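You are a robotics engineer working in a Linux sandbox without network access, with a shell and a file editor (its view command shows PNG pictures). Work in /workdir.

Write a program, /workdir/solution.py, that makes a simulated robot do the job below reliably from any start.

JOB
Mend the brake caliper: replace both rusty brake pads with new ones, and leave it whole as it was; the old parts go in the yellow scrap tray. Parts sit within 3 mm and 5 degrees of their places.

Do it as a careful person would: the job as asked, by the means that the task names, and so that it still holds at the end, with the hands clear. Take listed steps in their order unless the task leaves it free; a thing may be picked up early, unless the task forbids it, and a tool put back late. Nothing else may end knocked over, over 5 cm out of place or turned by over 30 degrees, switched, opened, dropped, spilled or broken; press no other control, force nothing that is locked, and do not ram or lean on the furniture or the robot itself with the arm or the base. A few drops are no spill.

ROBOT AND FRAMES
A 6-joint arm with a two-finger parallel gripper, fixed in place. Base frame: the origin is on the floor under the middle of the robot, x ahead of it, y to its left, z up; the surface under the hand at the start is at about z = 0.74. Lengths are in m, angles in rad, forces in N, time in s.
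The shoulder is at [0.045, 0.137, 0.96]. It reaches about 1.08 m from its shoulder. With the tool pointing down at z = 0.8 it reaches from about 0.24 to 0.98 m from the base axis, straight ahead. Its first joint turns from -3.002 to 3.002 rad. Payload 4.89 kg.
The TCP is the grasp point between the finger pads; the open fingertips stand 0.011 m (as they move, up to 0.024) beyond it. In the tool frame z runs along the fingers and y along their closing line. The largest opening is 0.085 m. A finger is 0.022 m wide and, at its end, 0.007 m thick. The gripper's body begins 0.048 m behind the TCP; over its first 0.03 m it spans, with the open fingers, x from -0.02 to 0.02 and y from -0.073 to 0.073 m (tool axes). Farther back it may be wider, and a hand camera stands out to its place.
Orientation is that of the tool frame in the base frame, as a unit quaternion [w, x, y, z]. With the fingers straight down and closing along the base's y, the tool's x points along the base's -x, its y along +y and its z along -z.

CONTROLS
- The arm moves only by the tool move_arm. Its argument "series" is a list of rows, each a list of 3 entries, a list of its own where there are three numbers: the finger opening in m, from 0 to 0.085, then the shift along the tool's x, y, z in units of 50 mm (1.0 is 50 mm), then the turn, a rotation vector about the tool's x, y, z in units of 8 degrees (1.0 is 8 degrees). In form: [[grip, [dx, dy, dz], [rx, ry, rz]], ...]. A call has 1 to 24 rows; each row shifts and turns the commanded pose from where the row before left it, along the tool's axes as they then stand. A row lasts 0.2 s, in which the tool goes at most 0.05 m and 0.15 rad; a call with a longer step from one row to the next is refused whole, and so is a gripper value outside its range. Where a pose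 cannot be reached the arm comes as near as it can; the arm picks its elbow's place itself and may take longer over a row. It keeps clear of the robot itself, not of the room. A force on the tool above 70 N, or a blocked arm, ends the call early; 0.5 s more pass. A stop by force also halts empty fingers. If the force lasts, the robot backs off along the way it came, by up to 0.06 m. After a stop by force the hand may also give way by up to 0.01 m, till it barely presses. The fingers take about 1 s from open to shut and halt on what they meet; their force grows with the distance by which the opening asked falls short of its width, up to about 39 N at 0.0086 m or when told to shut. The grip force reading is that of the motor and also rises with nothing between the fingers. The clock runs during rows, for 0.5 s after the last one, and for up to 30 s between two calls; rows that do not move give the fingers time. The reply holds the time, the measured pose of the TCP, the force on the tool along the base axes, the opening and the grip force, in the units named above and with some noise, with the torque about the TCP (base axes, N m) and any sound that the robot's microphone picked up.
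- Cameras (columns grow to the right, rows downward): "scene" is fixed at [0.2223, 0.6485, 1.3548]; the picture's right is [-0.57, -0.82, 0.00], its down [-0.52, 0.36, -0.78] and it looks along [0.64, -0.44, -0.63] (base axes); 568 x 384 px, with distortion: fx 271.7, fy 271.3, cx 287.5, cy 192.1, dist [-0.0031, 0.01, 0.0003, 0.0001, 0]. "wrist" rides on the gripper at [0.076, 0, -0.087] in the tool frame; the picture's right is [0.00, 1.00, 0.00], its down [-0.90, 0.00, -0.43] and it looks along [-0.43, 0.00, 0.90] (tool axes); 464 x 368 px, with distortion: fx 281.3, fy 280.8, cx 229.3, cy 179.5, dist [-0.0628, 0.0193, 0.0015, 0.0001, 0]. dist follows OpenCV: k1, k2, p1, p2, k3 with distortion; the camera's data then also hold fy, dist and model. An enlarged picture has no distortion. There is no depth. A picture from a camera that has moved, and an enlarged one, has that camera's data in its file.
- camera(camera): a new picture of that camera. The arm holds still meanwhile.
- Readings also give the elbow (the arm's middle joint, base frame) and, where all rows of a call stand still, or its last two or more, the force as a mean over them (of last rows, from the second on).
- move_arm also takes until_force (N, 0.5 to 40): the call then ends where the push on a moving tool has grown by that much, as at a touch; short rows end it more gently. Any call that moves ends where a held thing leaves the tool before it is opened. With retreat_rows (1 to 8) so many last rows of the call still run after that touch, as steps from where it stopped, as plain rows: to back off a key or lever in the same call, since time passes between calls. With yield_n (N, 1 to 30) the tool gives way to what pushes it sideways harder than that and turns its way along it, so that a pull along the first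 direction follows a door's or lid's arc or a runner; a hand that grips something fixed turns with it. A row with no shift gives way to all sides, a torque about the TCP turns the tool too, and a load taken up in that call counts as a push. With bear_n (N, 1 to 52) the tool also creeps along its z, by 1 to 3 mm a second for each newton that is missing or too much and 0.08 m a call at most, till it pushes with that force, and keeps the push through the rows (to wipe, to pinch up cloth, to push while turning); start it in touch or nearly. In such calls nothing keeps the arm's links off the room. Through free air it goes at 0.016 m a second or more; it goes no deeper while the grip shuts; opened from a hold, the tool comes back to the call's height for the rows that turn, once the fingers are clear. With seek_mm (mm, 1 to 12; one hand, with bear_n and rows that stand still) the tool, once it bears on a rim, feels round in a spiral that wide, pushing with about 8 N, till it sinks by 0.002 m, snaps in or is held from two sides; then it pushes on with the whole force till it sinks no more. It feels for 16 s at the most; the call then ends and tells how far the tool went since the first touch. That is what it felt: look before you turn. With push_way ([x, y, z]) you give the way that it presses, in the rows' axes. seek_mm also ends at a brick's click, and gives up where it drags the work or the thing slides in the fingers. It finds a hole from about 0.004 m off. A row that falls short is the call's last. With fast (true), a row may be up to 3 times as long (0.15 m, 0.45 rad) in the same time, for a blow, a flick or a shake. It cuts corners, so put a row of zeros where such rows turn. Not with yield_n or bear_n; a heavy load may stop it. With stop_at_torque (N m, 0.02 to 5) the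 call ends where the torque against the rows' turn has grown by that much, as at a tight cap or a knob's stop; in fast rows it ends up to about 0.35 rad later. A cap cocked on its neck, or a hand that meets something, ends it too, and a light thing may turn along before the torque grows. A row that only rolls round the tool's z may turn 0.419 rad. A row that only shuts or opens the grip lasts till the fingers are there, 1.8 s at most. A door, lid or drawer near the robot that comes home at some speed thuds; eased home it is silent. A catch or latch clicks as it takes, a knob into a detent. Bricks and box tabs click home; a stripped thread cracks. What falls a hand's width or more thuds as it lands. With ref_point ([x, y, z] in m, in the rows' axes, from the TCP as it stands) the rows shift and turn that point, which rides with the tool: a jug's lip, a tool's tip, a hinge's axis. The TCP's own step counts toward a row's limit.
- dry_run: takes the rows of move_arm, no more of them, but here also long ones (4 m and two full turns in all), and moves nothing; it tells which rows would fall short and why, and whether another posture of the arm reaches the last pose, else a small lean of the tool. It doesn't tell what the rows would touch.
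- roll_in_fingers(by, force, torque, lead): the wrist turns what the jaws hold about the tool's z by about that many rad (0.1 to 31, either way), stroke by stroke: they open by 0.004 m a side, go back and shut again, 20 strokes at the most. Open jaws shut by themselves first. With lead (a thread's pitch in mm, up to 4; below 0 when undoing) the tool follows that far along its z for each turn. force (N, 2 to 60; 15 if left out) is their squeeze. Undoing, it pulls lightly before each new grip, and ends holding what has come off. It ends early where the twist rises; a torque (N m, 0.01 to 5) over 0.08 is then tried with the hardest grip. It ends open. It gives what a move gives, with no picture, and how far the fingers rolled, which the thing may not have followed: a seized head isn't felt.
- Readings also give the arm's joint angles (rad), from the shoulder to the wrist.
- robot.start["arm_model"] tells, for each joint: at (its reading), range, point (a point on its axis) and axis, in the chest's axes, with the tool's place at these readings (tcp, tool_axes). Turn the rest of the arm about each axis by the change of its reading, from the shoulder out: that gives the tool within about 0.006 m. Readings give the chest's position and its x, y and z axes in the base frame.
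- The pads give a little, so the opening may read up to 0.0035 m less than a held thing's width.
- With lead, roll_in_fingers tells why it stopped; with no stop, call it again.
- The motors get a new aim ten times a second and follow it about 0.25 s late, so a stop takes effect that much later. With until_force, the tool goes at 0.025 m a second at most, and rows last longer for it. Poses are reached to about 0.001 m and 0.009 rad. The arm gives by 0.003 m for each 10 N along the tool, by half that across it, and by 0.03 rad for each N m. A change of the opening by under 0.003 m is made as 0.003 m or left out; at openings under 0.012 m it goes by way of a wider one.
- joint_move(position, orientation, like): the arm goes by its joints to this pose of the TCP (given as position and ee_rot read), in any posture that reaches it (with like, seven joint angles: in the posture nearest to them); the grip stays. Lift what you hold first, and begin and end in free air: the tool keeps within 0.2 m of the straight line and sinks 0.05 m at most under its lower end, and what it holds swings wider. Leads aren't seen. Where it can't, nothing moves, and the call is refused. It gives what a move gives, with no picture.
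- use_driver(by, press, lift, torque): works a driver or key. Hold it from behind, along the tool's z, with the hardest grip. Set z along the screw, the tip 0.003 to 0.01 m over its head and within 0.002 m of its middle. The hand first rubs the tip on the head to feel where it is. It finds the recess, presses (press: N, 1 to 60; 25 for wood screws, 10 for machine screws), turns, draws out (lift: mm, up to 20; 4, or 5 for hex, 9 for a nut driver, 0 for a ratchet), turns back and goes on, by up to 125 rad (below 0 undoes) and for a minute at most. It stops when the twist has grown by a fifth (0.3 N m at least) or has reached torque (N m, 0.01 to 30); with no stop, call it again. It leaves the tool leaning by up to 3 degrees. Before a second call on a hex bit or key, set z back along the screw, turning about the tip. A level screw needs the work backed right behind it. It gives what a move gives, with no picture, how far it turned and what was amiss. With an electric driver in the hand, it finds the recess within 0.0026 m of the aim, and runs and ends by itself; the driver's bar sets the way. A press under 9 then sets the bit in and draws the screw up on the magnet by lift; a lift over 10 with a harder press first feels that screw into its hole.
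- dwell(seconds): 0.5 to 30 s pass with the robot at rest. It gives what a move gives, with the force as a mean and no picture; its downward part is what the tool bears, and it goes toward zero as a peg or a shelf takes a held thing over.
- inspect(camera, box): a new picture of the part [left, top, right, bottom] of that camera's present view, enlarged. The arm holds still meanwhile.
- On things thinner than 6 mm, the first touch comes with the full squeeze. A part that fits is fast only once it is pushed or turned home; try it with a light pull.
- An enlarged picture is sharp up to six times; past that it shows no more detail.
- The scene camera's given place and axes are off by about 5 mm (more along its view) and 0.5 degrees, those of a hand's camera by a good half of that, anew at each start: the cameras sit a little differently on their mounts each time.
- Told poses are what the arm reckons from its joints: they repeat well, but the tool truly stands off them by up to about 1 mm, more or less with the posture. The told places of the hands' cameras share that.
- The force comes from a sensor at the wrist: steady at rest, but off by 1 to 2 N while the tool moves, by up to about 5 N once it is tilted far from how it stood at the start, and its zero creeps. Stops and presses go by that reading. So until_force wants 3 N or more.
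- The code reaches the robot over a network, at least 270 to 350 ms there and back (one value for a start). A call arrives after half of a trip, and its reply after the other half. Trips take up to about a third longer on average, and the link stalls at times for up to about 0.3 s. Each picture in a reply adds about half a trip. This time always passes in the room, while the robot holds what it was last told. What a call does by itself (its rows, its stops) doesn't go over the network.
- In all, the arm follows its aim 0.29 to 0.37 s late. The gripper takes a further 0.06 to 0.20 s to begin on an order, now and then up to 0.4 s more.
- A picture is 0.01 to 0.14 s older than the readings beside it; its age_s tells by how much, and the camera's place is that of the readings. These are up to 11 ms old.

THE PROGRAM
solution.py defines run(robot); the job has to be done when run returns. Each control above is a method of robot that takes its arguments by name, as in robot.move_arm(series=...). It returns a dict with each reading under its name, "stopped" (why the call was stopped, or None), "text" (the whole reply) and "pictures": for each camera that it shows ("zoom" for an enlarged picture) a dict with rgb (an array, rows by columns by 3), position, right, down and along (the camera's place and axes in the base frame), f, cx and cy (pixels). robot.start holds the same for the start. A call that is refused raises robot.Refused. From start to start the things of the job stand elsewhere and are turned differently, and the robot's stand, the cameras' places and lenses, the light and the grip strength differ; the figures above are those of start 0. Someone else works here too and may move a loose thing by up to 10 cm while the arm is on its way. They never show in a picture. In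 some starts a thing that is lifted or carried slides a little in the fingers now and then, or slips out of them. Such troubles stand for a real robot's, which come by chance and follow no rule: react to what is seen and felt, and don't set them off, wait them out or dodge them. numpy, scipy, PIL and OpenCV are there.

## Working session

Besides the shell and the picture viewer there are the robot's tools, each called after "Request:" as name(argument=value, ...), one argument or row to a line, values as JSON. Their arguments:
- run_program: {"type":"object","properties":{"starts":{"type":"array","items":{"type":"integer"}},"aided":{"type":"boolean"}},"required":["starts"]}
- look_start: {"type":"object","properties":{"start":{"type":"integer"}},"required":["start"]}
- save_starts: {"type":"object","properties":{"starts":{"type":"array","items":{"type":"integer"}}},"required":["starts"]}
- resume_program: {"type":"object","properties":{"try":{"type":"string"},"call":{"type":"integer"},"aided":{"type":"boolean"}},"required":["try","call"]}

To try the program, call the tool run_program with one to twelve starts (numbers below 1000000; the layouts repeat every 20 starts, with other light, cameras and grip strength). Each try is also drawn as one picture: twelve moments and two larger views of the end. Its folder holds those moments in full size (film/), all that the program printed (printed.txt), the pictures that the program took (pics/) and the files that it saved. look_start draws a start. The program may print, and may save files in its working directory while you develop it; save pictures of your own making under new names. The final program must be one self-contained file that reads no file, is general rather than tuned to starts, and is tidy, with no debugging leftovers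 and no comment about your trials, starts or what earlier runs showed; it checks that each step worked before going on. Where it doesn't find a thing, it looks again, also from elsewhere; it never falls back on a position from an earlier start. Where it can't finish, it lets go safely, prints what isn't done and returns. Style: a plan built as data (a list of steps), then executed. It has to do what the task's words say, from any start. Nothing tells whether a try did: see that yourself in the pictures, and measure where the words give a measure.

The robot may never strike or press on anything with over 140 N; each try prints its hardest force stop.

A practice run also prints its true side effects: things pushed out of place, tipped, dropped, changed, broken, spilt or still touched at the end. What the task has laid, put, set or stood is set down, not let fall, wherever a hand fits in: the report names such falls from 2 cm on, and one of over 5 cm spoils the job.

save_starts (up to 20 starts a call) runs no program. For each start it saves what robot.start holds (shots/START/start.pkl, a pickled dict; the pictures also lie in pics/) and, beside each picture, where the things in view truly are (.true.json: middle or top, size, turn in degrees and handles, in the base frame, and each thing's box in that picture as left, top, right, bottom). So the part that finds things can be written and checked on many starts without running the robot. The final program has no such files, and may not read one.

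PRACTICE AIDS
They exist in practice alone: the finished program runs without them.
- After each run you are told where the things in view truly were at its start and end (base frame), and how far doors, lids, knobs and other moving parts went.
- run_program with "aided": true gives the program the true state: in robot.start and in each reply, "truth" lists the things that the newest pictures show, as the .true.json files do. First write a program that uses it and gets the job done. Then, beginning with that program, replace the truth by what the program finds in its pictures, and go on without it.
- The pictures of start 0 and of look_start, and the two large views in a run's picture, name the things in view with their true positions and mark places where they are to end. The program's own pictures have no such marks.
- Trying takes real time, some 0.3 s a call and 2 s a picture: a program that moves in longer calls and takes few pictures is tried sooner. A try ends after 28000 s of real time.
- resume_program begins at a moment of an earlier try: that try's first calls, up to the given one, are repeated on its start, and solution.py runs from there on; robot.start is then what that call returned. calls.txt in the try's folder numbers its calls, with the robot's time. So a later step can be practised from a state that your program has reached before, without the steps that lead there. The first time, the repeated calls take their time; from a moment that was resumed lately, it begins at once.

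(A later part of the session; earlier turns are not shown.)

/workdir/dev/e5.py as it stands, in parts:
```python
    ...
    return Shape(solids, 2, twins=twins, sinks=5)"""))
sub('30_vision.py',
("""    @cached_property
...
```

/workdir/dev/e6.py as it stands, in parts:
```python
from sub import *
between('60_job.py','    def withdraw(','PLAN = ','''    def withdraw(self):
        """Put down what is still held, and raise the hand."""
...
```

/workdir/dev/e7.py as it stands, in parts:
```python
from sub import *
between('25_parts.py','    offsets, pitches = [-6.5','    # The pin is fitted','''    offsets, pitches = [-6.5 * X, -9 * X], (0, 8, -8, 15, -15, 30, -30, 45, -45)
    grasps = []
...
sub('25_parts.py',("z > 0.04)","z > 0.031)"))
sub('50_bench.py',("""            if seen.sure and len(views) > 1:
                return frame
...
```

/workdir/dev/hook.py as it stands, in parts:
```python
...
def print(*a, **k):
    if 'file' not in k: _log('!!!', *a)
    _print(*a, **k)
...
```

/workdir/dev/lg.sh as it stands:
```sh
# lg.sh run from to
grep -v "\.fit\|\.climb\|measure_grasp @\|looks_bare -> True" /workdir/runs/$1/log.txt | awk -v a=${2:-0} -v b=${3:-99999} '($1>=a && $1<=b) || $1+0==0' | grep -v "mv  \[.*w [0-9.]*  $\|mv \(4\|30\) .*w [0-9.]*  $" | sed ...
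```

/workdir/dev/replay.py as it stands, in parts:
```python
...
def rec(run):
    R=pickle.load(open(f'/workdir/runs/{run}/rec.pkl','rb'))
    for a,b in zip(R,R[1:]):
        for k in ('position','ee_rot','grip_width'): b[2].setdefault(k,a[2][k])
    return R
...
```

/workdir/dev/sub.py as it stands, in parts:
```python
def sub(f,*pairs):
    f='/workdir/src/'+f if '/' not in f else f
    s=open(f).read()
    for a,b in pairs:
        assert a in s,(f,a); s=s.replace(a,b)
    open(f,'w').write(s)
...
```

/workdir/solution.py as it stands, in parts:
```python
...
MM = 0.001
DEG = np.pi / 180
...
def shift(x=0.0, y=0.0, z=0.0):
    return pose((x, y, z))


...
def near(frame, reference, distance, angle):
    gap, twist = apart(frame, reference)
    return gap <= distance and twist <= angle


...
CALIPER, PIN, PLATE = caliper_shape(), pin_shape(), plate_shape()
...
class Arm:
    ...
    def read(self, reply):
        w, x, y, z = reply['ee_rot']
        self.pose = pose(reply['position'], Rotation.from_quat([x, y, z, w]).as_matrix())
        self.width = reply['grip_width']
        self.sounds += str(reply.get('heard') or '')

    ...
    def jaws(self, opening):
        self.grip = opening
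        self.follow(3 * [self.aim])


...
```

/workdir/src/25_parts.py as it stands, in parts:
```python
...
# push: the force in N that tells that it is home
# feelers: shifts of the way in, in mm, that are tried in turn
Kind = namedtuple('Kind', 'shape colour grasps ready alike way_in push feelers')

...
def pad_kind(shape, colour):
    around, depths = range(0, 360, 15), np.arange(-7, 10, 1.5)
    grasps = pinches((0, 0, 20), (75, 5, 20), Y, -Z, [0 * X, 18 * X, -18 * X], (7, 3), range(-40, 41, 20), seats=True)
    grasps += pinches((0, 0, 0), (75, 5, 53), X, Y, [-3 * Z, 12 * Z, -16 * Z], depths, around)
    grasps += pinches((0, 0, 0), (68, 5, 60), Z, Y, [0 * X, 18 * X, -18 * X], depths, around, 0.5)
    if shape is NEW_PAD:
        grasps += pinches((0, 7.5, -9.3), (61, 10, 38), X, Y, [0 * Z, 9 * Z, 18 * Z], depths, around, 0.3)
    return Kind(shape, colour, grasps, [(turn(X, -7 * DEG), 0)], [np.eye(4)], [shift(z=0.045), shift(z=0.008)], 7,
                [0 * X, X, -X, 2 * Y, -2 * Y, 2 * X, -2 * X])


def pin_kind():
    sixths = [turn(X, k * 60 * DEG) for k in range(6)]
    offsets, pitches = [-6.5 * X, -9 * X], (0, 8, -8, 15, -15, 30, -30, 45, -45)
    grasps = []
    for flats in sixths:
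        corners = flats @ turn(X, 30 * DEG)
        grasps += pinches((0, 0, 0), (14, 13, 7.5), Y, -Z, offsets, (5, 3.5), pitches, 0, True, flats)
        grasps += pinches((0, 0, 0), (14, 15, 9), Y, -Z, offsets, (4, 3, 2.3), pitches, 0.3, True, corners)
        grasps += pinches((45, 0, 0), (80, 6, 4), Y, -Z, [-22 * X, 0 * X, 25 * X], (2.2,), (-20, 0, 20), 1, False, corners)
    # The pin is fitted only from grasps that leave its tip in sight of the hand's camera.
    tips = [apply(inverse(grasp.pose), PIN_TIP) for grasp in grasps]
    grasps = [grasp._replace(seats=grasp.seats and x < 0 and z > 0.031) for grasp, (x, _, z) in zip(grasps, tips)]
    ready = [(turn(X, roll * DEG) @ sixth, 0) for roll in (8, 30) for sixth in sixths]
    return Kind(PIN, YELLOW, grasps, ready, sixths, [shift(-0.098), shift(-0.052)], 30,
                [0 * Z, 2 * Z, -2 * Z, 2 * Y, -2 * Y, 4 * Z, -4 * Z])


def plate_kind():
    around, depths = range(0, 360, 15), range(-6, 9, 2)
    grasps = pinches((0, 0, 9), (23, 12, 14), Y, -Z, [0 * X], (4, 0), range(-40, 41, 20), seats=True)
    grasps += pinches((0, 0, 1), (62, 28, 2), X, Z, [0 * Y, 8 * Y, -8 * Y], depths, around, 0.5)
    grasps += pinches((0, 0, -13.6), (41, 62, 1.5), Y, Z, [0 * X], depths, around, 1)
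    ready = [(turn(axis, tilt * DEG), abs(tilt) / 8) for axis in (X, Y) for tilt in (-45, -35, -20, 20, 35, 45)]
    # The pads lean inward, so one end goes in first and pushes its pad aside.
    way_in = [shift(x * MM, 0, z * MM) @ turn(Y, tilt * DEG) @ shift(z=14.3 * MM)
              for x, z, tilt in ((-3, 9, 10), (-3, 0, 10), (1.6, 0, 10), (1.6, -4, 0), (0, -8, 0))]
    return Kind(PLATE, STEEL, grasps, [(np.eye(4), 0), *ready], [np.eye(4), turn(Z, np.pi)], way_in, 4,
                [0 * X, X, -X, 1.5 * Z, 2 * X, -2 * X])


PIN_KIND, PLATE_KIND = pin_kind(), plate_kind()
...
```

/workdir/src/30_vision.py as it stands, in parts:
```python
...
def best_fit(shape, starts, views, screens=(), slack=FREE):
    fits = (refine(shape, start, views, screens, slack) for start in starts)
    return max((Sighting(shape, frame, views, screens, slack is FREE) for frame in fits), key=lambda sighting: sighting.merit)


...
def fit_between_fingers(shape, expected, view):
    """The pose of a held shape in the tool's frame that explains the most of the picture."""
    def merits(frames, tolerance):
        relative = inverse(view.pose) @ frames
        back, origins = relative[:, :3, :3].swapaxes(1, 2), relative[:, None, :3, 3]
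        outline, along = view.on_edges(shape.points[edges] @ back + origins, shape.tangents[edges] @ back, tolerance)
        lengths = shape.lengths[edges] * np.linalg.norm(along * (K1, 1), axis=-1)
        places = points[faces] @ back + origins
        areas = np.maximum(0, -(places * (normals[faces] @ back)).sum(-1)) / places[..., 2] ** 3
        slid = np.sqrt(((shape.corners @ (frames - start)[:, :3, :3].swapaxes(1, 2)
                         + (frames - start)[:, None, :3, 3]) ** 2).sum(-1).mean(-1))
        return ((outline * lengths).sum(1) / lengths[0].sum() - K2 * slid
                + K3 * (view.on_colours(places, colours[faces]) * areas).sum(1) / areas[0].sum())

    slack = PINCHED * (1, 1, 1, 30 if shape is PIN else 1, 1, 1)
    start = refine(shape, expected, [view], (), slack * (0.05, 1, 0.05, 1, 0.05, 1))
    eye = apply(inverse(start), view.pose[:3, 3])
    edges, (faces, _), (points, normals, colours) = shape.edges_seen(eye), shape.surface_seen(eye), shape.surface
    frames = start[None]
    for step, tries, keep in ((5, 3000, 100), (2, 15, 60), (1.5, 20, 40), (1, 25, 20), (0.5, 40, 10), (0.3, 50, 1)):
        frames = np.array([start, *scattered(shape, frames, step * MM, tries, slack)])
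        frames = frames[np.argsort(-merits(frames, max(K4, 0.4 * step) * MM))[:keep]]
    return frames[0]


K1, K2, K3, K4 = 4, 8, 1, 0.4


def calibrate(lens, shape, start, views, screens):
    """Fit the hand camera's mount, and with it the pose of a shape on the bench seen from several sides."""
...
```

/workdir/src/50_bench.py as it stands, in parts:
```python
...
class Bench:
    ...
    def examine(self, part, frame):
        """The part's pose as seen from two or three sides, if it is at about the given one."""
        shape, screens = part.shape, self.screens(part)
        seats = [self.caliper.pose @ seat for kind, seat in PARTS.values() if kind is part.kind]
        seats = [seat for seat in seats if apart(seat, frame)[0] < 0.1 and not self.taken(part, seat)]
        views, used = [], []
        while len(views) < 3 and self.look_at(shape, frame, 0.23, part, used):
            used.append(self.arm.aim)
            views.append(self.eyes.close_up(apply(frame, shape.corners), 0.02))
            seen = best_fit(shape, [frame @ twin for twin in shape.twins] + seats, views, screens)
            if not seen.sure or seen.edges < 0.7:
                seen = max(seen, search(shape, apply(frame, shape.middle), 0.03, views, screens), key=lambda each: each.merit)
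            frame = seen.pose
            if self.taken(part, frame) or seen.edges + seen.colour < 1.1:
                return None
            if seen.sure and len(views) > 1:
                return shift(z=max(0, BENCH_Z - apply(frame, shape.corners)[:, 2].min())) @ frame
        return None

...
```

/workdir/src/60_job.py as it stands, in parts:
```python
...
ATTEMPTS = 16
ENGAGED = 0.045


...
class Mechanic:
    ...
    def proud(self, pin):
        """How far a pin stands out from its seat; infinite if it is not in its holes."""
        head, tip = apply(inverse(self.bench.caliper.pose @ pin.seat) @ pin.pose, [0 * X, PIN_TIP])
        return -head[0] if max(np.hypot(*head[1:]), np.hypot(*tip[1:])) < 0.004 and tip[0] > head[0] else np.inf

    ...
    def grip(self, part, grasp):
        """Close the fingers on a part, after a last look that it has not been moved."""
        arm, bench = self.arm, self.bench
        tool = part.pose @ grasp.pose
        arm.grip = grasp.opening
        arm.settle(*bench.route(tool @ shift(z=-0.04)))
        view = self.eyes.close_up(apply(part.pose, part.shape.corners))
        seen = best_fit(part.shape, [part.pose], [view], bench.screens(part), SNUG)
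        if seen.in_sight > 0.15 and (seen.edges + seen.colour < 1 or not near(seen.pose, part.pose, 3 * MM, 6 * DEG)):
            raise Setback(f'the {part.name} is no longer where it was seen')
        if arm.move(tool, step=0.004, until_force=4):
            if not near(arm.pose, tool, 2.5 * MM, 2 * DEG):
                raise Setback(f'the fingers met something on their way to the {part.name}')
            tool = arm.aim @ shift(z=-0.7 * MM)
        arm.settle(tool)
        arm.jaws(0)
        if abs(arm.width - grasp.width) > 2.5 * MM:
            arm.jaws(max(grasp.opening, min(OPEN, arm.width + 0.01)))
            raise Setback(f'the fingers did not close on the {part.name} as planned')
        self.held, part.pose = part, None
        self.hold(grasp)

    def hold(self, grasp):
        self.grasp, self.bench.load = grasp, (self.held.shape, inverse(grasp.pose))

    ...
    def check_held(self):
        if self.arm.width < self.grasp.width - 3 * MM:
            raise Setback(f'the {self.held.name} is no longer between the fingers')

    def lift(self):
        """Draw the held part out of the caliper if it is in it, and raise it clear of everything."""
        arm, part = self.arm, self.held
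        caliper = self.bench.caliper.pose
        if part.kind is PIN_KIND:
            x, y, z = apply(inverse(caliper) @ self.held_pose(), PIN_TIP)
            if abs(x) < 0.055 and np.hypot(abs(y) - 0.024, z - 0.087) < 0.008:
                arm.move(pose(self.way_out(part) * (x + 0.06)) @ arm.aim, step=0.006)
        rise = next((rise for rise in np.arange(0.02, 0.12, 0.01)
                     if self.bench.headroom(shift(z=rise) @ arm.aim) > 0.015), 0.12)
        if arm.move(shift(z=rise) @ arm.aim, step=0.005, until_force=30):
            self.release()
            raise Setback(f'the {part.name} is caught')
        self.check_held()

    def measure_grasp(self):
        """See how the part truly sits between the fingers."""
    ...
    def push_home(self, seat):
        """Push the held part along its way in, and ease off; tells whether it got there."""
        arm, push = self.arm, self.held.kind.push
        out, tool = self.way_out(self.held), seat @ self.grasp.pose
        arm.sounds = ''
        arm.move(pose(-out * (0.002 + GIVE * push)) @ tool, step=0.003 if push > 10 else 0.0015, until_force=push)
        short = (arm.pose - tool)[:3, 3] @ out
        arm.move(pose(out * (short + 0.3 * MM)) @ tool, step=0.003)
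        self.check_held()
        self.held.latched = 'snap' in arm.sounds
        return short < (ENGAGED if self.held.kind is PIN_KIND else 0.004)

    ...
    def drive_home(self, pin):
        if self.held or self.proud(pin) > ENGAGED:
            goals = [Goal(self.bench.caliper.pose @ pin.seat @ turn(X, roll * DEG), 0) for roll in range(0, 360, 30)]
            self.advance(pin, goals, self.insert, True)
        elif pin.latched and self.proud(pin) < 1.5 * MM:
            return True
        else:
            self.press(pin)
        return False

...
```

```bash
cd /workdir/dev && grep -n "!!!" ../runs/010*/log.txt | cut -c1-200; sh lg.sh 010_start16 345 480 | cut -c1-150
```

```text
../runs/010_start1/log.txt:661:1034  1954  !!! Stopped: too many attempts. Not done: drive_home left pin, check plate, check right pin, check left pin
../runs/010_start16/log.txt:77: 120   249   !!! lay_aside plate: stopped in row 16: the held thing left the tool
../runs/010_start16/log.txt:327: 532  1081   !!! drive_home right pin: the right pin is no longer between the fingers
../runs/010_start16/log.txt:330: 534  1084   !!! drive_home right pin: stopped in row 5: the held thing left the tool
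../runs/010_start16/log.txt:618: 965  1952  !!! Stopped: too many attempts. Not done: drive_home left pin, check plate, check right pin, check left pin
../runs/010_start2/log.txt:673:1043  2139  !!! Stopped: too many attempts. Not done: drive_home left pin, check plate, check right pin, check left pin
../runs/010_start3/log.txt:472: 746  1460  !!! Stopped: too many attempts. Not done: drive_home right pin, drive_home left pin, check plate, check right pin, check left pin
../runs/010_start4/log.txt:474: 757  1536  !!! Stopped: too many attempts. Not done: drive_home right pin, drive_home left pin, check plate, check right pin, check left pin
../runs/010_start6/log.txt:577: 947  1872  !!! Both pads are replaced, and the caliper is whole again.
 345 700 release [0.0 0.3 96.2 -0.2 0.1 0.0]
 354 718 locate -> ('plate', '[0.2 0.5 96.3 0.3 0.3 0.0]', 'err [0.3 -0.5 0.1] y45.0 t0')
 354 718 perform =========== drive_home right pin (real 537 cpu 90)
 360 728 locate -> ('right pin', '[-235.5 156.4 6.0 30.3 2.4 0.8]', 'err [0.2 -0.4 -0.5] y-135.0 t88')
 360 728 choose -> None
 362 728 choose -> ('w15 o30 [-6.5 0.0 20.5 0.0 173.9 -46.6] c1.6', 'tilt 2 0', '[-236.0 160.0 6.5 30.0 0.0 -0.0]')
 375 754 measure_grasp -> slid [-0.6 -0.1 -0.2 -0.5 -0.1 -0.3] err [1.2 0.1 -0.7] y-135.0 t90
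 378 764 mv 3 [-243.6 159.9 25.8] F [-1.1 -0.5 1.8] w 14.8 row 13
 378 764 release [-236.5 159.6 5.6 30.2 -0.3 -0.1]
 386 778 locate -> ('right pin', '[-236.5 159.3 6.8 30.4 2.1 -0.8]', 'err [0.7 -0.1 0.1] y-137.0 t88')
 386 778 choose -> None
 388 778 choose -> ('w15 o30 [-6.5 0.0 20.5 0.0 173.9 -46.6] c1.6', 'tilt 2 0', '[-236.0 160.0 6.5 30.0 0.0 -0.0]')
 397 800 measure_grasp -> slid [-0.8 -0.3 1.2 2.0 -1.0 -0.3] err [1.3 -1.2 -0.4] y-135.0 t90
 400 810 mv 3 [-243.3 159.5 27.4] F [-0.3 -0.4 1.8] w 14.8 row 13
 400 810 release [-236.3 159.9 5.7 29.9 -0.2 0.2]
 408 823 locate -> ('right pin', '[-236.6 159.8 6.6 29.6 2.1 -0.6]', 'err [1.2 -0.2 -0.0] y-136.0 t88')
 408 823 choose -> None
 410 823 choose -> ('w15 o30 [-6.5 0.0 20.5 0.0 173.9 -46.6] c1.6', 'tilt 2 0', '[-236.0 160.0 6.5 30.0 0.0 -0.0]')
 423 852 measure_grasp -> slid [-0.3 -0.0 1.2 -3.8 -0.9 -0.4] err [1.6 -0.0 0.3] y-135.0 t90
 426 862 mv 3 [-242.0 162.2 27.0] F [-1.1 -1.1 1.8] w 14.8 row 13
 426 862 release [-235.7 160.7 5.3 30.0 0.3 0.1]
 434 875 locate -> ('right pin', '[-236.1 160.3 6.4 29.2 1.9 -0.4]', 'err [1.0 -0.3 -0.0] y-136.0 t88')
 434 875 choose -> None
 436 875 choose -> ('w15 o30 [-6.5 0.0 20.5 0.0 173.9 -46.6] c1.6', 'tilt 2 0', '[-236.0 160.0 6.5 30.0 0.0 -0.0]')
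 449 904 measure_grasp -> slid [-0.2 -0.2 0.1 -0.7 -0.2 0.1] err [0.2 0.1 -0.1] y-135.0 t90
 452 914 mv 3 [-243.1 160.6 26.5] F [-0.3 -0.8 2.1] w 14.8 row 13
 452 914 release [-236.5 160.1 5.9 29.9 0.1 -0.0]
 460 927 locate -> ('right pin', '[-236.3 160.1 6.6 30.3 2.2 -0.6]', 'err [0.8 -0.7 -0.1] y-136.0 t88')
 460 927 choose -> None
 462 927 choose -> ('w15 o30 [-6.5 0.0 20.5 0.0 173.9 -46.6] c1.6', 'tilt 2 0', '[-236.0 160.0 6.5 30.0 0.0 -0.0]')
 476 958 measure_grasp -> slid [-1.0 -0.1 1.0 0.6 -0.9 -0.2] err [1.5 0.5 -0.7] y-135.0 t90
 479 967 mv 3 [-243.9 159.7 26.7] F [-1.1 -0.6 1.8] w 14.8 row 13
 479 967 release [-236.6 159.8 5.3 29.7 -0.4 0.3]
```

```bash
cd /workdir/dev && awk '$1>=508 && $1<=575' ../runs/010_start16/log.txt | grep -v "\.fit" | sed 's/  */ /g' | cut -c1-170; python - <<'E'
from replay import *
R=rec('010_start16')
for i in (531,532,533,534): print(i,R[i][2]['text'][:600].replace('\n',' | '))
E
```

```text
 509 1027 locate -> ('right pin', '[-236.0 159.7 7.0 29.4 1.9 -0.5]', 'err [0.4 -0.3 0.6] y-136.0 t88')
 511 1027 choose -> ('w15 o30 [-8.7 -0.0 22.8 5.6 -159.8 42.8] c1.9', 'tilt 13 15', '[-50.0 -24.0 87.0 30.0 0.0 0.0]')
 517 1044 mv 4 [-250.2 160.1 27.7] F [-0.4 -0.6 0.4] w 30.4 
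 518 1046 mv [-250.3 160.0 27.7] F [-0.4 -0.7 0.4] w 30.4 
 522 1053 mv [-249.4 159.9 26.6] F [-0.3 -0.6 0.0] w 14.8 
 523 1055 mv 30 [-249.3 159.9 46.9] F [-0.6 -1.4 -0.2] w 14.8 
 524 1059 measure_grasp @ right pin [-8.7 -0.0 22.8 5.6 -159.8 42.8]
 525 1059 measure_grasp -> slid [-0.2 -0.2 0.2 -1.4 0.4 -0.0] err [1.3 -0.2 -0.0] y-135.0 t89
 530 1073 mv 8 [-117.4 -23.8 106.4] F [-5.1 -0.0 1.1] w 14.8 
 531 1079 mv 30 [-59.5 -23.6 106.0] F [-25.2 -0.1 4.4] w 6.1 
 532 1081 !!! drive_home right pin: the right pin is no longer between the fingers
 533 1082 mv [-59.7 -23.5 105.9] F [-3.9 1.2 1.1] w 6.1 
 534 1084 mv [-68.8 -23.2 141.3] F [-0.4 -1.3 0.0] w 0.0 row 5: the held thing left the tool; th 
 534 1084 !!! drive_home right pin: stopped in row 5: the held thing left the tool
 537 1089 .search [10.8 -14.1 63.6 -8.5 -1.6 177.9] in 0.16 e 1.00 c 0.94 m 6 
 540 1097 .search [-93.2 -20.7 102.6 -5.4 35.8 -5.9] in 0.30 e 0.61 c 0.71 m 3 
 543 1106 .search [-94.1 -24.2 85.6 84.7 0.1 -0.4] in 0.62 e 0.86 c 0.89 m 152 S
 543 1106 locate -> ('right pin', '[-94.1 -24.2 85.6 24.7 0.3 -0.2]', 'err [0.9 -0.7 -0.6] y-134.0 t91')
 543 1106 press 44.1
 544 1115 mv [-49.6 -3.4 198.2] F [-1.0 -0.2 0.5] w 0.0 
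 549 1127 mv 4 [-120.4 -23.2 105.7] F [-0.5 -0.2 0.6] w 0.0 
 550 1133 mv 38 [-67.6 -23.4 105.6] F [-5.2 -0.5 2.5] w 0.0 row 24: the force on the tool changed b snap
 557 1147 locate -> ('right pin', '[-50.0 -23.9 86.4 25.0 -0.9 0.3]', 'err [0.4 -0.8 0.2] y-135.0 t91')
 557 1147 perform =========== drive_home left pin (real 832 cpu 133)
 563 1158 locate -> ('left pin', '[-236.5 37.1 6.5 30.4 2.4 0.7]', 'err [0.3 -0.2 -0.1] y-135.0 t88')
 563 1158 choose -> None
 565 1158 choose -> ('w15 o30 [-6.5 0.0 20.5 0.0 173.9 -46.6] c1.6', 'tilt 2 0', '[-236.0 40.0 6.5 30.0 0.0 -0.0]')
 571 1174 mv 4 [-242.5 37.5 28.3] F [-0.8 -1.0 0.4] w 29.6 
 572 1175 mv [-242.5 37.5 28.3] F [-0.9 -1.1 0.3] w 29.6 
531 time: 1078.7 | position: [0.5845, -0.2225, 0.8461] | ee_rot: [0.109, 0.378, 0.917, -0.061] | contact_force: [-18.0, 17.5, 4.6] | mean force: [-17.98, 17.64, 4.34] | wrist_torque: [0.43, 0.11, 0.12] | grip_width: 0.0061 | gripper_force: 36.4 | joint angles: [-0.607, 0.365, 0.0, 2.079, 2.683, 1.641, 0.166] | elbow: [0.1891, -0.0812, 1.3572] | joints allow a turn about the tool's z of: [2.793, -3.142] | chest position: [-0.0004, 0.0004, 0.9599] | chest axes: [[1.0, 0.0, 0.0005], [0.0, 1.0, -0.0005], [-0.0005, 0.0005, 1.0]]
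532 time: 1080.7 | position: [0.5844, -0.2223, 0.846] | ee_rot: [0.116, 0.378, 0.917, -0.062] | contact_force: [-1.9, 3.6, 1.2] | mean force: [-1.84, 3.52, 1.01] | wrist_torque: [0.29, -0.07, 0.14] | grip_width: 0.0061 | gripper_force: 35.9 | joint angles: [-0.607, 0.363, 0.0, 2.089, 2.705, 1.642, 0.166] | elbow: [0.1881, -0.08, 1.3569] | joints allow a turn about the tool's z of: [2.793, -3.142] | chest position: [0.0, 0.0001, 0.9599] | chest axes: [[1.0, 0.0, 0.0], [0.0, 1.0, -0.0001], [0.0, 0.0001, 1.0]]
533 time: 1082.3 | position: [0.5844, -0.2223, 0.846] | ee_rot: [0.116, 0.378, 0.917, -0.062] | contact_force: [-2.0, 3.6, 0.7] | mean force: [-1.93, 3.57, 1.05] | wrist_torque: [0.26, -0.1, 0.15] | grip_width: 0.0061 | gripper_force: 36.0 | joint angles: [-0.607, 0.363, 0.0, 2.089, 2.707, 1.642, 0.166] | elbow: [0.1881, -0.08, 1.3569] | joints allow a turn about the tool's z of: [2.793, -3.142] | chest position: [0.0, 0.0001, 0.9599] | chest axes: [[1.0, 0.0, 0.0], [0.0, 1.0, -0.0001], [0.0, 0.0001, 1.0]]
534 time: 1084.1 | position: [0.5782, -0.2157, 0.8814] | ee_rot: [0.119, 0.38, 0.915, -0.065] | contact_force: [-1.2, -0.7, 0.0] | wrist_torque: [0.07, -0.2, -0.01] | grip_width: 0.0 | gripper_force: 30.4 | joint angles: [-0.6, 0.276, 0.0, 2.089, 2.627, 1.648, 0.176] | elbow: [0.1602, -0.06, 1.369] | joints allow a turn about the tool's z of: [2.793, -3.142] | chest position: [0.0, -0.0, 0.9599] | chest axes: [[1.0, 0.0, 0.0], [0.0, 1.0, 0.0], [0.0, 0.0, 1.0]] | stopped in row 5: the held thing left the tool; the commanded pose is now the measured one
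```

```bash
cd /workdir/dev && export OMP_NUM_THREADS=1 && cat > e8.py <<'E'
from sub import *
sub('30_vision.py',
("along * (K1, 1)","along * (4, 1)"),
("/ lengths[0].sum() - K2 * slid\n                + K3 * (view","/ lengths[0].sum() - 8 * slid - (slid / 0.03) ** 2\n                + (view"),
("max(K4, 0.4 * step) * MM","0.4 * max(1, step) * MM"),
("K1, K2, K3, K4 = 4, 8, 1, 0.4\n\n\n",""))
sub('50_bench.py',
("""        shape, screens = part.shape, self.screens(part)
        seats =""","""        def worth(sighting):
            # Little shows of a pad in its slot, so it could pass for one that is turned over.
            seated = shape is not PIN and any(near(sighting.pose, seat, 5 * MM, 10 * DEG) for seat in seats)
            return sighting.merit * (2 if seated else 1)

        shape, screens = part.shape, self.screens(part)
        seats ="""),
("""            seen = best_fit(shape, [frame @ twin for twin in shape.twins] + seats, views, screens)
""","""            starts = [frame @ twin for twin in shape.twins] + seats
            seen = max((best_fit(shape, [start], views, screens) for start in starts), key=worth)
"""),
("0.03, views, screens), key=lambda each: each.merit)","0.03, views, screens), key=worth)"))
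sub('25_parts.py',
("# feelers:","# engaged: how far short of its seat it may be let go\n# feelers:"),
("way_in push feelers'","way_in push engaged feelers'"),
("""[shift(z=0.045), shift(z=0.008)], 7,
                [0""","""[shift(z=0.045), shift(z=0.012)],
                7, 0.01, [0"""),
("shift(-0.052)], 30,","shift(-0.052)], 30, 0.055,"),
("way_in, 4,","way_in, 4, 0.004,"))
sub('60_job.py',
("ENGAGED = 0.045\n",""),
("""        self.check_held()
        self.held.latched = 'snap' in arm.sounds
        return short < (ENGAGED if self.held.kind is PIN_KIND else 0.004)""","""        self.held.latched = 'snap' in arm.sounds
        return short < self.held.kind.engaged"""),
("self.proud(pin) > ENGAGED","self.proud(pin) > pin.kind.engaged"),
("""            arm.jaws(0)
        if part and arm.width < self.grasp.width - 3 * MM:
""","""            arm.jaws(0)
            self.hold(self.grasp._replace(width=arm.width))
        if part and arm.width < 0.8 * MM:
"""))
E
python e8.py && sh build.sh dev && python -c "import ast;ast.parse(open('/workdir/solution.py').read())"
```

```text
(no output)
```

Request:
run_program(
  starts=[7,8,9,14,15,17],
  aided=true,
)

```text
start 7: the program ran to its end; ended at 994 s after 504 calls; force stops 0; side effects: none; picture: runs/011_start7/film.png
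truly, at the start (base frame, m): new brake pad middle [0.785, -0.226, 0.769], turned -102.0 degrees; new brake pad middle [0.804, -0.362, 0.769], turned 146.0 degrees; anti-rattle plate middle [0.68, -0.07, 0.837], turned -90.0 degrees; retaining pin middle [0.676, -0.046, 0.827], turned -90.0 degrees; retaining pin middle [0.676, -0.094, 0.827], turned -90.0 degrees; rusty brake pad middle [0.657, -0.07, 0.806], turned -90.0 degrees; rusty brake pad middle [0.703, -0.07, 0.806], turned 90.0 degrees; yellow scrap tray top [0.685, 0.18, 0.744], turned -90.0 degrees; yellow scrap tray middle [0.685, 0.18, 0.755], turned -90.0 degrees
truly, at the end (base frame, m): new brake pad middle [0.661, -0.07, 0.806], turned -90.0 degrees; new brake pad middle [0.699, -0.07, 0.806], turned 90.0 degrees; anti-rattle plate middle [0.68, -0.07, 0.837], turned -90.0 degrees; retaining pin middle [0.676, -0.046, 0.827], turned -90.0 degrees; retaining pin middle [0.676, -0.094, 0.827], turned -90.0 degrees; rusty brake pad middle [0.705, 0.22, 0.748], turned 0.0 degrees; rusty brake pad middle [0.704, 0.128, 0.748], turned 180.0 degrees; yellow scrap tray top [0.685, 0.18, 0.744], turned -90.0 degrees; yellow scrap tray middle [0.685, 0.18, 0.755], turned -90.0 degrees; brake pad leaflet middle [0.994, -0.085, 0.873], turned -94.0 degrees; pad stand middle [0.65, -0.31, 0.752], turned -90.0 degrees
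scrap far rusty pad: stopped in row 11: the held thing left the tool
Both pads are replaced, and the caliper is whole again.

start 8: the program ran to its end; ended at 872 s after 430 calls; force stops 0; side effects: none; picture: runs/011_start8/film.png
truly, at the start (base frame, m): new brake pad middle [0.355, 0.386, 0.769], turned -24.0 degrees; new brake pad middle [0.524, 0.221, 0.769], turned -137.0 degrees; anti-rattle plate middle [0.53, 0.431, 0.837], turned -45.0 degrees; retaining pin middle [0.51, 0.445, 0.827], turned -45.0 degrees; retaining pin middle [0.544, 0.411, 0.827], turned -45.0 degrees; rusty brake pad middle [0.514, 0.415, 0.806], turned -45.0 degrees; rusty brake pad middle [0.547, 0.448, 0.806], turned 135.0 degrees; yellow scrap tray top [0.357, 0.612, 0.744], turned -45.0 degrees; yellow scrap tray middle [0.357, 0.612, 0.755], turned -45.0 degrees
truly, at the end (base frame, m): new brake pad middle [0.517, 0.418, 0.806], turned -45.0 degrees; new brake pad middle [0.544, 0.444, 0.806], turned 135.0 degrees; anti-rattle plate middle [0.531, 0.431, 0.837], turned -45.0 degrees; retaining pin middle [0.511, 0.445, 0.827], turned -45.0 degrees; retaining pin middle [0.545, 0.411, 0.827], turned -45.0 degrees; rusty brake pad middle [0.343, 0.655, 0.748], turned 46.0 degrees; rusty brake pad middle [0.407, 0.592, 0.748], turned -134.0 degrees; yellow scrap tray top [0.357, 0.612, 0.744], turned -45.0 degrees; yellow scrap tray middle [0.357, 0.612, 0.755], turned -45.0 degrees; brake pad leaflet middle [0.698, 0.671, 0.873], turned -25.0 degrees; pad stand middle [0.679, 0.24, 0.752], turned -45.0 degrees
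Both pads are replaced, and the caliper is whole again.

start 9: the program ran to its end; ended at 934 s after 463 calls; force stops 0; side effects: none; picture: runs/011_start9/film.png
truly, at the start (base frame, m): new brake pad middle [0.499, 0.28, 0.769], turned -179.0 degrees; new brake pad middle [0.554, 0.159, 0.769], turned -108.0 degrees; anti-rattle plate middle [0.495, 0.467, 0.837], turned -45.0 degrees; retaining pin middle [0.475, 0.481, 0.827], turned -45.0 degrees; retaining pin middle [0.509, 0.447, 0.827], turned -45.0 degrees; rusty brake pad middle [0.479, 0.45, 0.806], turned -45.0 degrees; rusty brake pad middle [0.511, 0.483, 0.806], turned 135.0 degrees; yellow scrap tray top [0.322, 0.647, 0.744], turned -45.0 degrees; pad stand middle [0.643, 0.276, 0.752], turned -45.0 degrees
truly, at the end (base frame, m): new brake pad middle [0.508, 0.48, 0.806], turned 135.0 degrees; new brake pad middle [0.481, 0.454, 0.806], turned -45.0 degrees; anti-rattle plate middle [0.495, 0.467, 0.837], turned -45.0 degrees; retaining pin middle [0.475, 0.481, 0.827], turned -45.0 degrees; retaining pin middle [0.509, 0.447, 0.827], turned -45.0 degrees; rusty brake pad middle [0.307, 0.69, 0.748], turned 45.0 degrees; rusty brake pad middle [0.37, 0.626, 0.748], turned -137.0 degrees; yellow scrap tray top [0.322, 0.647, 0.744], turned -45.0 degrees; yellow scrap tray middle [0.322, 0.647, 0.755], turned -45.0 degrees; brake pad leaflet middle [0.623, 0.716, 0.873], turned -35.0 degrees; pad stand middle [0.643, 0.276, 0.752], turned -45.0 degrees
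Both pads are replaced, and the caliper is whole again.

start 14: the program ran to its end; ended at 1238 s after 593 calls; force stops 1, the hardest at 70 N; side effects: none; picture: runs/011_start14/film.png
truly, at the start (base frame, m): new brake pad middle [0.33, 0.291, 0.769], turned -43.0 degrees; new brake pad middle [0.815, 0.385, 0.769], turned -68.0 degrees; anti-rattle plate middle [0.53, 0.431, 0.837], turned -45.0 degrees; retaining pin middle [0.51, 0.445, 0.827], turned -45.0 degrees; retaining pin middle [0.544, 0.411, 0.827], turned -45.0 degrees; rusty brake pad middle [0.514, 0.415, 0.806], turned -45.0 degrees; rusty brake pad middle [0.547, 0.448, 0.806], turned 135.0 degrees; yellow scrap tray top [0.357, 0.612, 0.744], turned -45.0 degrees; pad stand middle [0.679, 0.24, 0.752], turned -45.0 degrees
truly, at the end (base frame, m): new brake pad middle [0.544, 0.445, 0.806], turned 135.0 degrees; new brake pad middle [0.517, 0.418, 0.806], turned -45.0 degrees; anti-rattle plate middle [0.531, 0.431, 0.837], turned -45.0 degrees; retaining pin middle [0.511, 0.445, 0.827], turned -45.0 degrees; retaining pin middle [0.544, 0.411, 0.827], turned -45.0 degrees; rusty brake pad middle [0.342, 0.654, 0.748], turned 46.0 degrees; rusty brake pad middle [0.406, 0.589, 0.748], turned -135.0 degrees; yellow scrap tray top [0.357, 0.612, 0.744], turned -45.0 degrees; brake pad leaflet middle [0.678, 0.667, 0.873], turned -46.0 degrees; yellow scrap tray middle [0.357, 0.612, 0.755], turned -45.0 degrees; pad stand middle [0.679, 0.24, 0.752], turned -45.0 degrees
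drive_home right pin: stopped in row 2: the force on the tool passed its limit at 70 N (the readings are from after the stop)
drive_home right pin: the fingers met something behind the right pin
drive_home left pin: stopped in row 17: the held thing left the tool
Both pads are replaced, and the caliper is whole again.

start 15: the program ran to its end; ended at 976 s after 500 calls; force stops 0; side effects: none; picture: runs/011_start15/film.png
truly, at the start (base frame, m): new brake pad middle [0.759, 0.159, 0.769], turned -97.0 degrees; new brake pad middle [0.594, 0.267, 0.769], turned 126.0 degrees; anti-rattle plate middle [0.53, 0.431, 0.837], turned -45.0 degrees; retaining pin middle [0.51, 0.445, 0.827], turned -45.0 degrees; retaining pin middle [0.544, 0.411, 0.827], turned -45.0 degrees; rusty brake pad middle [0.514, 0.415, 0.806], turned -45.0 degrees; rusty brake pad middle [0.547, 0.448, 0.806], turned 135.0 degrees; yellow scrap tray top [0.357, 0.612, 0.744], turned -45.0 degrees
truly, at the end (base frame, m): new brake pad middle [0.543, 0.445, 0.806], turned 135.0 degrees; new brake pad middle [0.517, 0.418, 0.806], turned -45.0 degrees; anti-rattle plate middle [0.53, 0.431, 0.837], turned -45.0 degrees; retaining pin middle [0.51, 0.445, 0.827], turned 134.0 degrees; retaining pin middle [0.544, 0.412, 0.827], turned -45.0 degrees; rusty brake pad middle [0.341, 0.656, 0.748], turned 46.0 degrees; rusty brake pad middle [0.401, 0.596, 0.748], turned -136.0 degrees; yellow scrap tray top [0.357, 0.612, 0.744], turned -45.0 degrees; yellow scrap tray middle [0.357, 0.612, 0.755], turned -45.0 degrees; brake pad leaflet middle [0.652, 0.695, 0.873], turned -62.0 degrees; pad stand middle [0.785, 0.258, 0.752], turned -77.0 degrees
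drive_home left pin: stopped in row 12: the held thing left the tool
Both pads are replaced, and the caliper is whole again.

start 17: the program ran to its end; ended at 1045 s after 486 calls; force stops 0; side effects: none; picture: runs/011_start17/film.png
truly, at the start (base frame, m): new brake pad middle [0.514, 0.182, 0.769], turned -46.0 degrees; new brake pad middle [0.774, 0.245, 0.769], turned 91.0 degrees; anti-rattle plate middle [0.495, 0.396, 0.837], turned -45.0 degrees; retaining pin middle [0.475, 0.41, 0.827], turned -45.0 degrees; retaining pin middle [0.509, 0.376, 0.827], turned -45.0 degrees; rusty brake pad middle [0.479, 0.38, 0.806], turned -45.0 degrees; rusty brake pad middle [0.511, 0.412, 0.806], turned 135.0 degrees; yellow scrap tray top [0.322, 0.576, 0.744], turned -45.0 degrees; yellow scrap tray middle [0.322, 0.576, 0.755], turned -45.0 degrees
truly, at the end (base frame, m): new brake pad middle [0.482, 0.383, 0.806], turned -45.0 degrees; new brake pad middle [0.508, 0.409, 0.806], turned 135.0 degrees; anti-rattle plate middle [0.495, 0.396, 0.837], turned -45.0 degrees; retaining pin middle [0.648, 0.091, 0.745], turned -45.0 degrees; retaining pin middle [0.407, 0.356, 0.745], turned -136.0 degrees; rusty brake pad middle [0.306, 0.619, 0.748], turned 44.0 degrees; rusty brake pad middle [0.338, 0.533, 0.748], turned -135.0 degrees; yellow scrap tray top [0.322, 0.576, 0.744], turned -45.0 degrees; yellow scrap tray middle [0.322, 0.576, 0.755], turned -45.0 degrees; pad stand middle [0.676, 0.252, 0.752], turned -38.0 degrees; brake pad leaflet middle [0.716, 0.556, 0.873], turned -45.0 degrees
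drive_home right pin: there is no room to handle the right pin
drive_home right pin: there is no room to handle the right pin
drive_home right pin: there is no room to handle the right pin
drive_home right pin: there is no room to handle the right pin
drive_home right pin: there is no room to handle the right pin
drive_home right pin: there is no room to handle the right pin
drive_home right pin: there is no room to handle the right pin
drive_home right pin: there is no room to handle the right pin
drive_home right pin: the right pin is no longer where it was seen
drive_home right pin: there is no room to handle the right pin
drive_home right pin: there is no room to handle the right pin
drive_home right pin: there is no room to handle the right pin
drive_home right pin: there is no room to handle the right pin
drive_home right pin: the right pin is no longer where it was seen
drive_home right pin: there is no room to handle the right pin
Stopped: too many attempts. Not done: drive_home right pin, drive_home left pin, check plate, check right pin, check left pin
```

```bash
cd /workdir/dev && sh lg.sh 011_start17 340 480 | cut -c1-150 | head -40; echo; sh lg.sh 011_start14 370 600 | cut -c1-150
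```

```text
 341 706 choose -> ('w15 o30 [-8.9 -0.0 21.7 3.1 -166.4 44.6] c1.9', 'tilt 6 8', '[-50.0 -24.0 87.0 30.0 0.0 0.0]')
 355 740 measure_grasp -> slid [-0.2 -0.3 1.2 -11.7 -0.7 -0.1] err [0.4 0.8 -5.0] y-44.0 t96
 359 752 mv 8 [-113.8 -19.0 107.2] F [-0.5 1.3 -0.5] w 12.9 
 361 760 release [-46.5 -25.1 83.3 30.0 0.1 -0.3]
 366 770 .search [-34.1 19.9 13.3 53.8 -39.0 -86.4] in 0.00 e 1.00 c 1.00 m 0 
 369 778 .search [-33.7 60.1 46.7 122.8 -115.3 -45.3] in 0.00 e 1.00 c 1.00 m 0 
 372 784 .search [-34.3 -48.8 20.3 15.1 -2.6 89.9] in 0.00 e 1.00 c 1.00 m 0 
 375 791 .search [-93.4 -12.8 12.8 -113.1 -106.0 34.6] in 0.91 e 0.91 c 0.85 m 79 S
 378 796 .search [-93.0 -11.7 7.5 -73.1 -65.8 69.2] in 0.91 e 0.88 c 0.89 m 73 S
 381 804 locate -> ('right pin', '[-91.9 -11.8 7.4 -115.6 -109.0 30.1]', 'err [0.2 0.1 0.1] y-136.0 t88')
 381 804 choose -> None
 381 804 choose -> None
 381 804 choose -> None
 381 804 !!! drive_home right pin: there is no room to handle the right pin
 387 818 locate -> ('right pin', '[-91.9 -11.5 6.6 -111.5 -107.6 28.8]', 'err [-0.2 0.5 2.1] y-136.0 t88')
 387 818 choose -> None
 387 818 choose -> None
 387 818 choose -> None
 387 818 !!! drive_home right pin: there is no room to handle the right pin
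 393 832 locate -> ('right pin', '[-91.9 -12.0 10.8 -116.3 -105.1 34.6]', 'err [1.6 -0.2 1.8] y-136.0 t88')
 393 832 choose -> None
 393 832 choose -> None
 393 832 choose -> None
 393 832 !!! drive_home right pin: there is no room to handle the right pin
 396 843 .search [-92.2 -10.1 8.0 113.1 108.5 29.3] in 0.87 e 0.94 c 0.93 m 91 S
 399 851 locate -> ('right pin', '[-92.0 -11.4 6.6 -112.9 -108.4 28.6]', 'err [-0.2 0.6 1.4] y-136.0 t88')
 399 851 choose -> None
 399 851 choose -> None
 399 851 choose -> None
 399 851 !!! drive_home right pin: there is no room to handle the right pin
 405 865 .search [-92.0 -11.5 6.2 70.1 68.9 66.0] in 0.89 e 0.90 c 0.93 m 172 S
 405 865 locate -> ('right pin', '[-92.0 -11.5 6.8 -112.7 -107.3 31.3]', 'err [-0.1 0.5 0.5] y-136.0 t88')
 405 865 choose -> None
 405 865 choose -> None
 405 865 choose -> None
 405 865 !!! drive_home right pin: there is no room to handle the right pin
 411 879 locate -> ('right pin', '[-92.3 -11.5 6.7 -110.6 -106.2 31.1]', 'err [-0.5 0.6 1.7] y-136.0 t88')
 411 879 choose -> None
 411 879 choose -> None
 411 879 choose -> None

 371 761 locate -> ('right pin', '[-256.8 -241.5 7.9 43.1 3.5 -0.4]', 'err [0.2 1.3 0.6] y-45.0 t88')
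 375 761 choose -> ('w15 o30 [-8.9 0.0 23.4 3.1 -166.4 44.6] c2.1', 'tilt 14 8', '[-50.0 -24.0 87.0 30.0 -0.0 0.0]')
 386 789 measure_grasp -> slid [0.1 0.8 1.2 7.6 -1.5 -0.4] err [1.4 0.3 0.5] y-45.0 t91
 391 803 mv 8 [-114.2 -27.8 109.9] F [-5.2 -0.8 0.8] w 13.2 
 393 810 release [-44.8 -23.3 86.7 30.1 0.2 -0.3]
 401 826 locate -> ('right pin', '[-56.0 -24.2 86.9 45.0 -0.2 0.1]', 'err [15.2 0.8 0.1] y-45.0 t90')
 401 826 press 6.0
 406 840 mv 4 [-82.3 -24.2 116.5] F [0.1 -0.1 0.8] w 0.0 row 7
 406 840 !!! drive_home right pin: the fingers met something behind the right pin
 413 852 locate -> ('right pin', '[-70.9 -24.3 85.5 68.5 -0.8 0.6]', 'err [0.3 0.7 -0.7] y-45.0 t91')
 413 852 press 20.9
 420 874 mv 38 [-67.5 -24.3 106.2] F [-4.2 1.2 2.6] w 0.0 row 16
 427 887 locate -> ('right pin', '[-50.0 -24.1 85.9 69.0 -1.0 0.6]', 'err [0.8 0.0 -0.1] y-45.0 t91')
 427 887 perform =========== drive_home left pin (real 662 cpu 102)
 433 900 locate -> ('left pin', '[-236.3 -104.6 6.6 30.3 2.5 0.5]', 'err [0.4 0.4 -0.1] y-45.0 t88')
 439 900 choose -> ('w15 o30 [-8.9 -0.0 21.7 3.1 -166.4 44.6] c1.9', 'tilt 6 8', '[-50.0 24.0 87.0 30.0 -0.0 0.0]')
 450 927 measure_grasp -> slid [-1.0 0.1 0.4 -0.5 -0.2 -0.1] err [1.1 0.5 0.2] y-45.0 t90
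 454 939 mv 8 [-117.0 24.5 108.7] F [-3.0 0.8 4.7] w 12.8 row 18
 456 942 measure_grasp -> slid [1.3 -0.5 2.2 -6.1 -2.1 0.4] err [-0.2 0.5 0.8] y-45.0 t93
 461 956 mv 8 [-114.2 26.9 111.8] F [-6.1 0.1 0.4] w 12.8 
 462 960 mv 30 [-68.9 25.9 113.5] F [0.2 -0.5 -0.7] w 0.0 row 17: the held thing left the tool; t 
 462 960 !!! drive_home left pin: stopped in row 17: the held thing left the tool
 467 967 .search [-64.5 12.7 -0.0 -126.8 -24.4 -116.7] in 0.28 e 0.66 c 0.83 m 9 S
 470 975 .search [-69.4 77.6 2.4 -27.0 -66.3 -85.8] in 0.16 e 0.51 c 0.82 m 6 
 474 987 .search [-53.4 29.0 134.8 86.3 47.4 -91.6] in 0.27 e 0.63 c 0.21 m -41 
 477 998 .search [-94.9 24.1 96.1 100.2 32.6 -89.4] in 0.49 e 0.71 c 0.84 m 13 S
 477 998 .search [-85.7 24.5 40.1 -74.6 25.3 17.3] in 0.44 e 0.64 c 1.00 m 9 
 480 1004 .search [-90.8 24.8 83.9 -57.2 60.3 32.1] in 0.60 e 0.58 c 1.00 m 12 S
 483 1011 .search [-93.7 26.6 80.2 129.3 65.0 -62.0] in 0.40 e 0.45 c 0.81 m 6 
 487 1024 .search [-79.5 55.5 130.4 124.7 -29.9 -83.6] in 0.34 e 0.51 c 0.40 m -43 
 490 1033 .search [-100.3 24.7 84.4 49.6 28.3 -53.1] in 0.43 e 0.67 c 0.94 m 26 S
 493 1041 .search [-91.4 24.4 84.7 -79.8 77.1 17.1] in 0.40 e 0.53 c 0.82 m 16 
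 496 1050 .search [-49.7 -25.9 91.9 129.9 32.7 -117.9] in 0.12 e 0.47 c 0.83 m 4 
 499 1058 .search [-133.3 73.7 6.2 103.1 -43.9 18.2] in 0.38 e 0.72 c 0.87 m 23 S
 499 1058 .search [-94.5 24.0 84.2 27.8 -0.1 0.7] in 0.55 e 0.89 c 0.74 m 37 S
 505 1070 locate -> ('left pin', '[-94.1 24.1 85.3 45.4 -0.9 0.1]', 'err [0.6 0.1 0.1] y-45.0 t91')
 505 1070 press 44.1
 510 1088 mv 38 [-67.6 23.7 106.4] F [-4.9 0.6 1.9] w 0.0 row 24
 517 1101 locate -> ('left pin', '[-49.7 24.2 85.5 48.7 -1.7 0.2]', 'err [0.3 0.7 -0.2] y-45.0 t91')
 517 1101 perform =========== check plate (real 832 cpu 152)
 524 1115 locate -> ('plate', '[0.1 -0.9 96.1 0.2 0.3 0.1]', 'err [-0.2 -0.0 -0.0] y-45.0 t0')
 524 1115 perform =========== check right pin (real 838 cpu 153)
 530 1125 locate -> ('right pin', '[-50.0 -23.9 86.1 69.0 -0.8 0.2]', 'err [0.7 0.1 -0.2] y-45.0 t91')
 536 1125 choose -> ('w13 o28 [-8.9 0.0 20.7 6.0 -149.8 86.5] c1.6', 'tilt 13 8', '[-50.0 -24.0 87.0 60.0 -0.0 0.0]')
 549 1157 release [-45.7 -23.6 86.5 60.0 0.4 -0.3]
 557 1173 locate -> ('right pin', '[-49.9 -23.6 86.8 62.5 -0.3 -0.5]', 'err [0.9 0.1 -0.1] y-45.0 t90')
 557 1173 perform =========== check left pin (real 874 cpu 160)
 563 1184 locate -> ('left pin', '[-49.9 24.0 85.5 45.5 -0.8 0.1]', 'err [0.2 0.7 -0.8] y-45.0 t91')
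 571 1184 choose -> ('w13 o28 [-8.9 0.0 22.2 6.0 -149.8 86.5] c1.7', 'tilt 17 8', '[-50.0 24.0 87.0 60.0 -0.0 0.0]')
 584 1219 release [-45.8 24.2 85.7 60.0 0.1 -0.3]
 592 1234 locate -> ('left pin', '[-50.0 23.8 86.6 58.4 -0.2 -0.0]', 'err [0.1 0.5 -0.2] y-45.0 t90')
 592 1234 !!! Both pads are replaced, and the caliper is whole again.
 593 1238 END real 912 cpu 167
```

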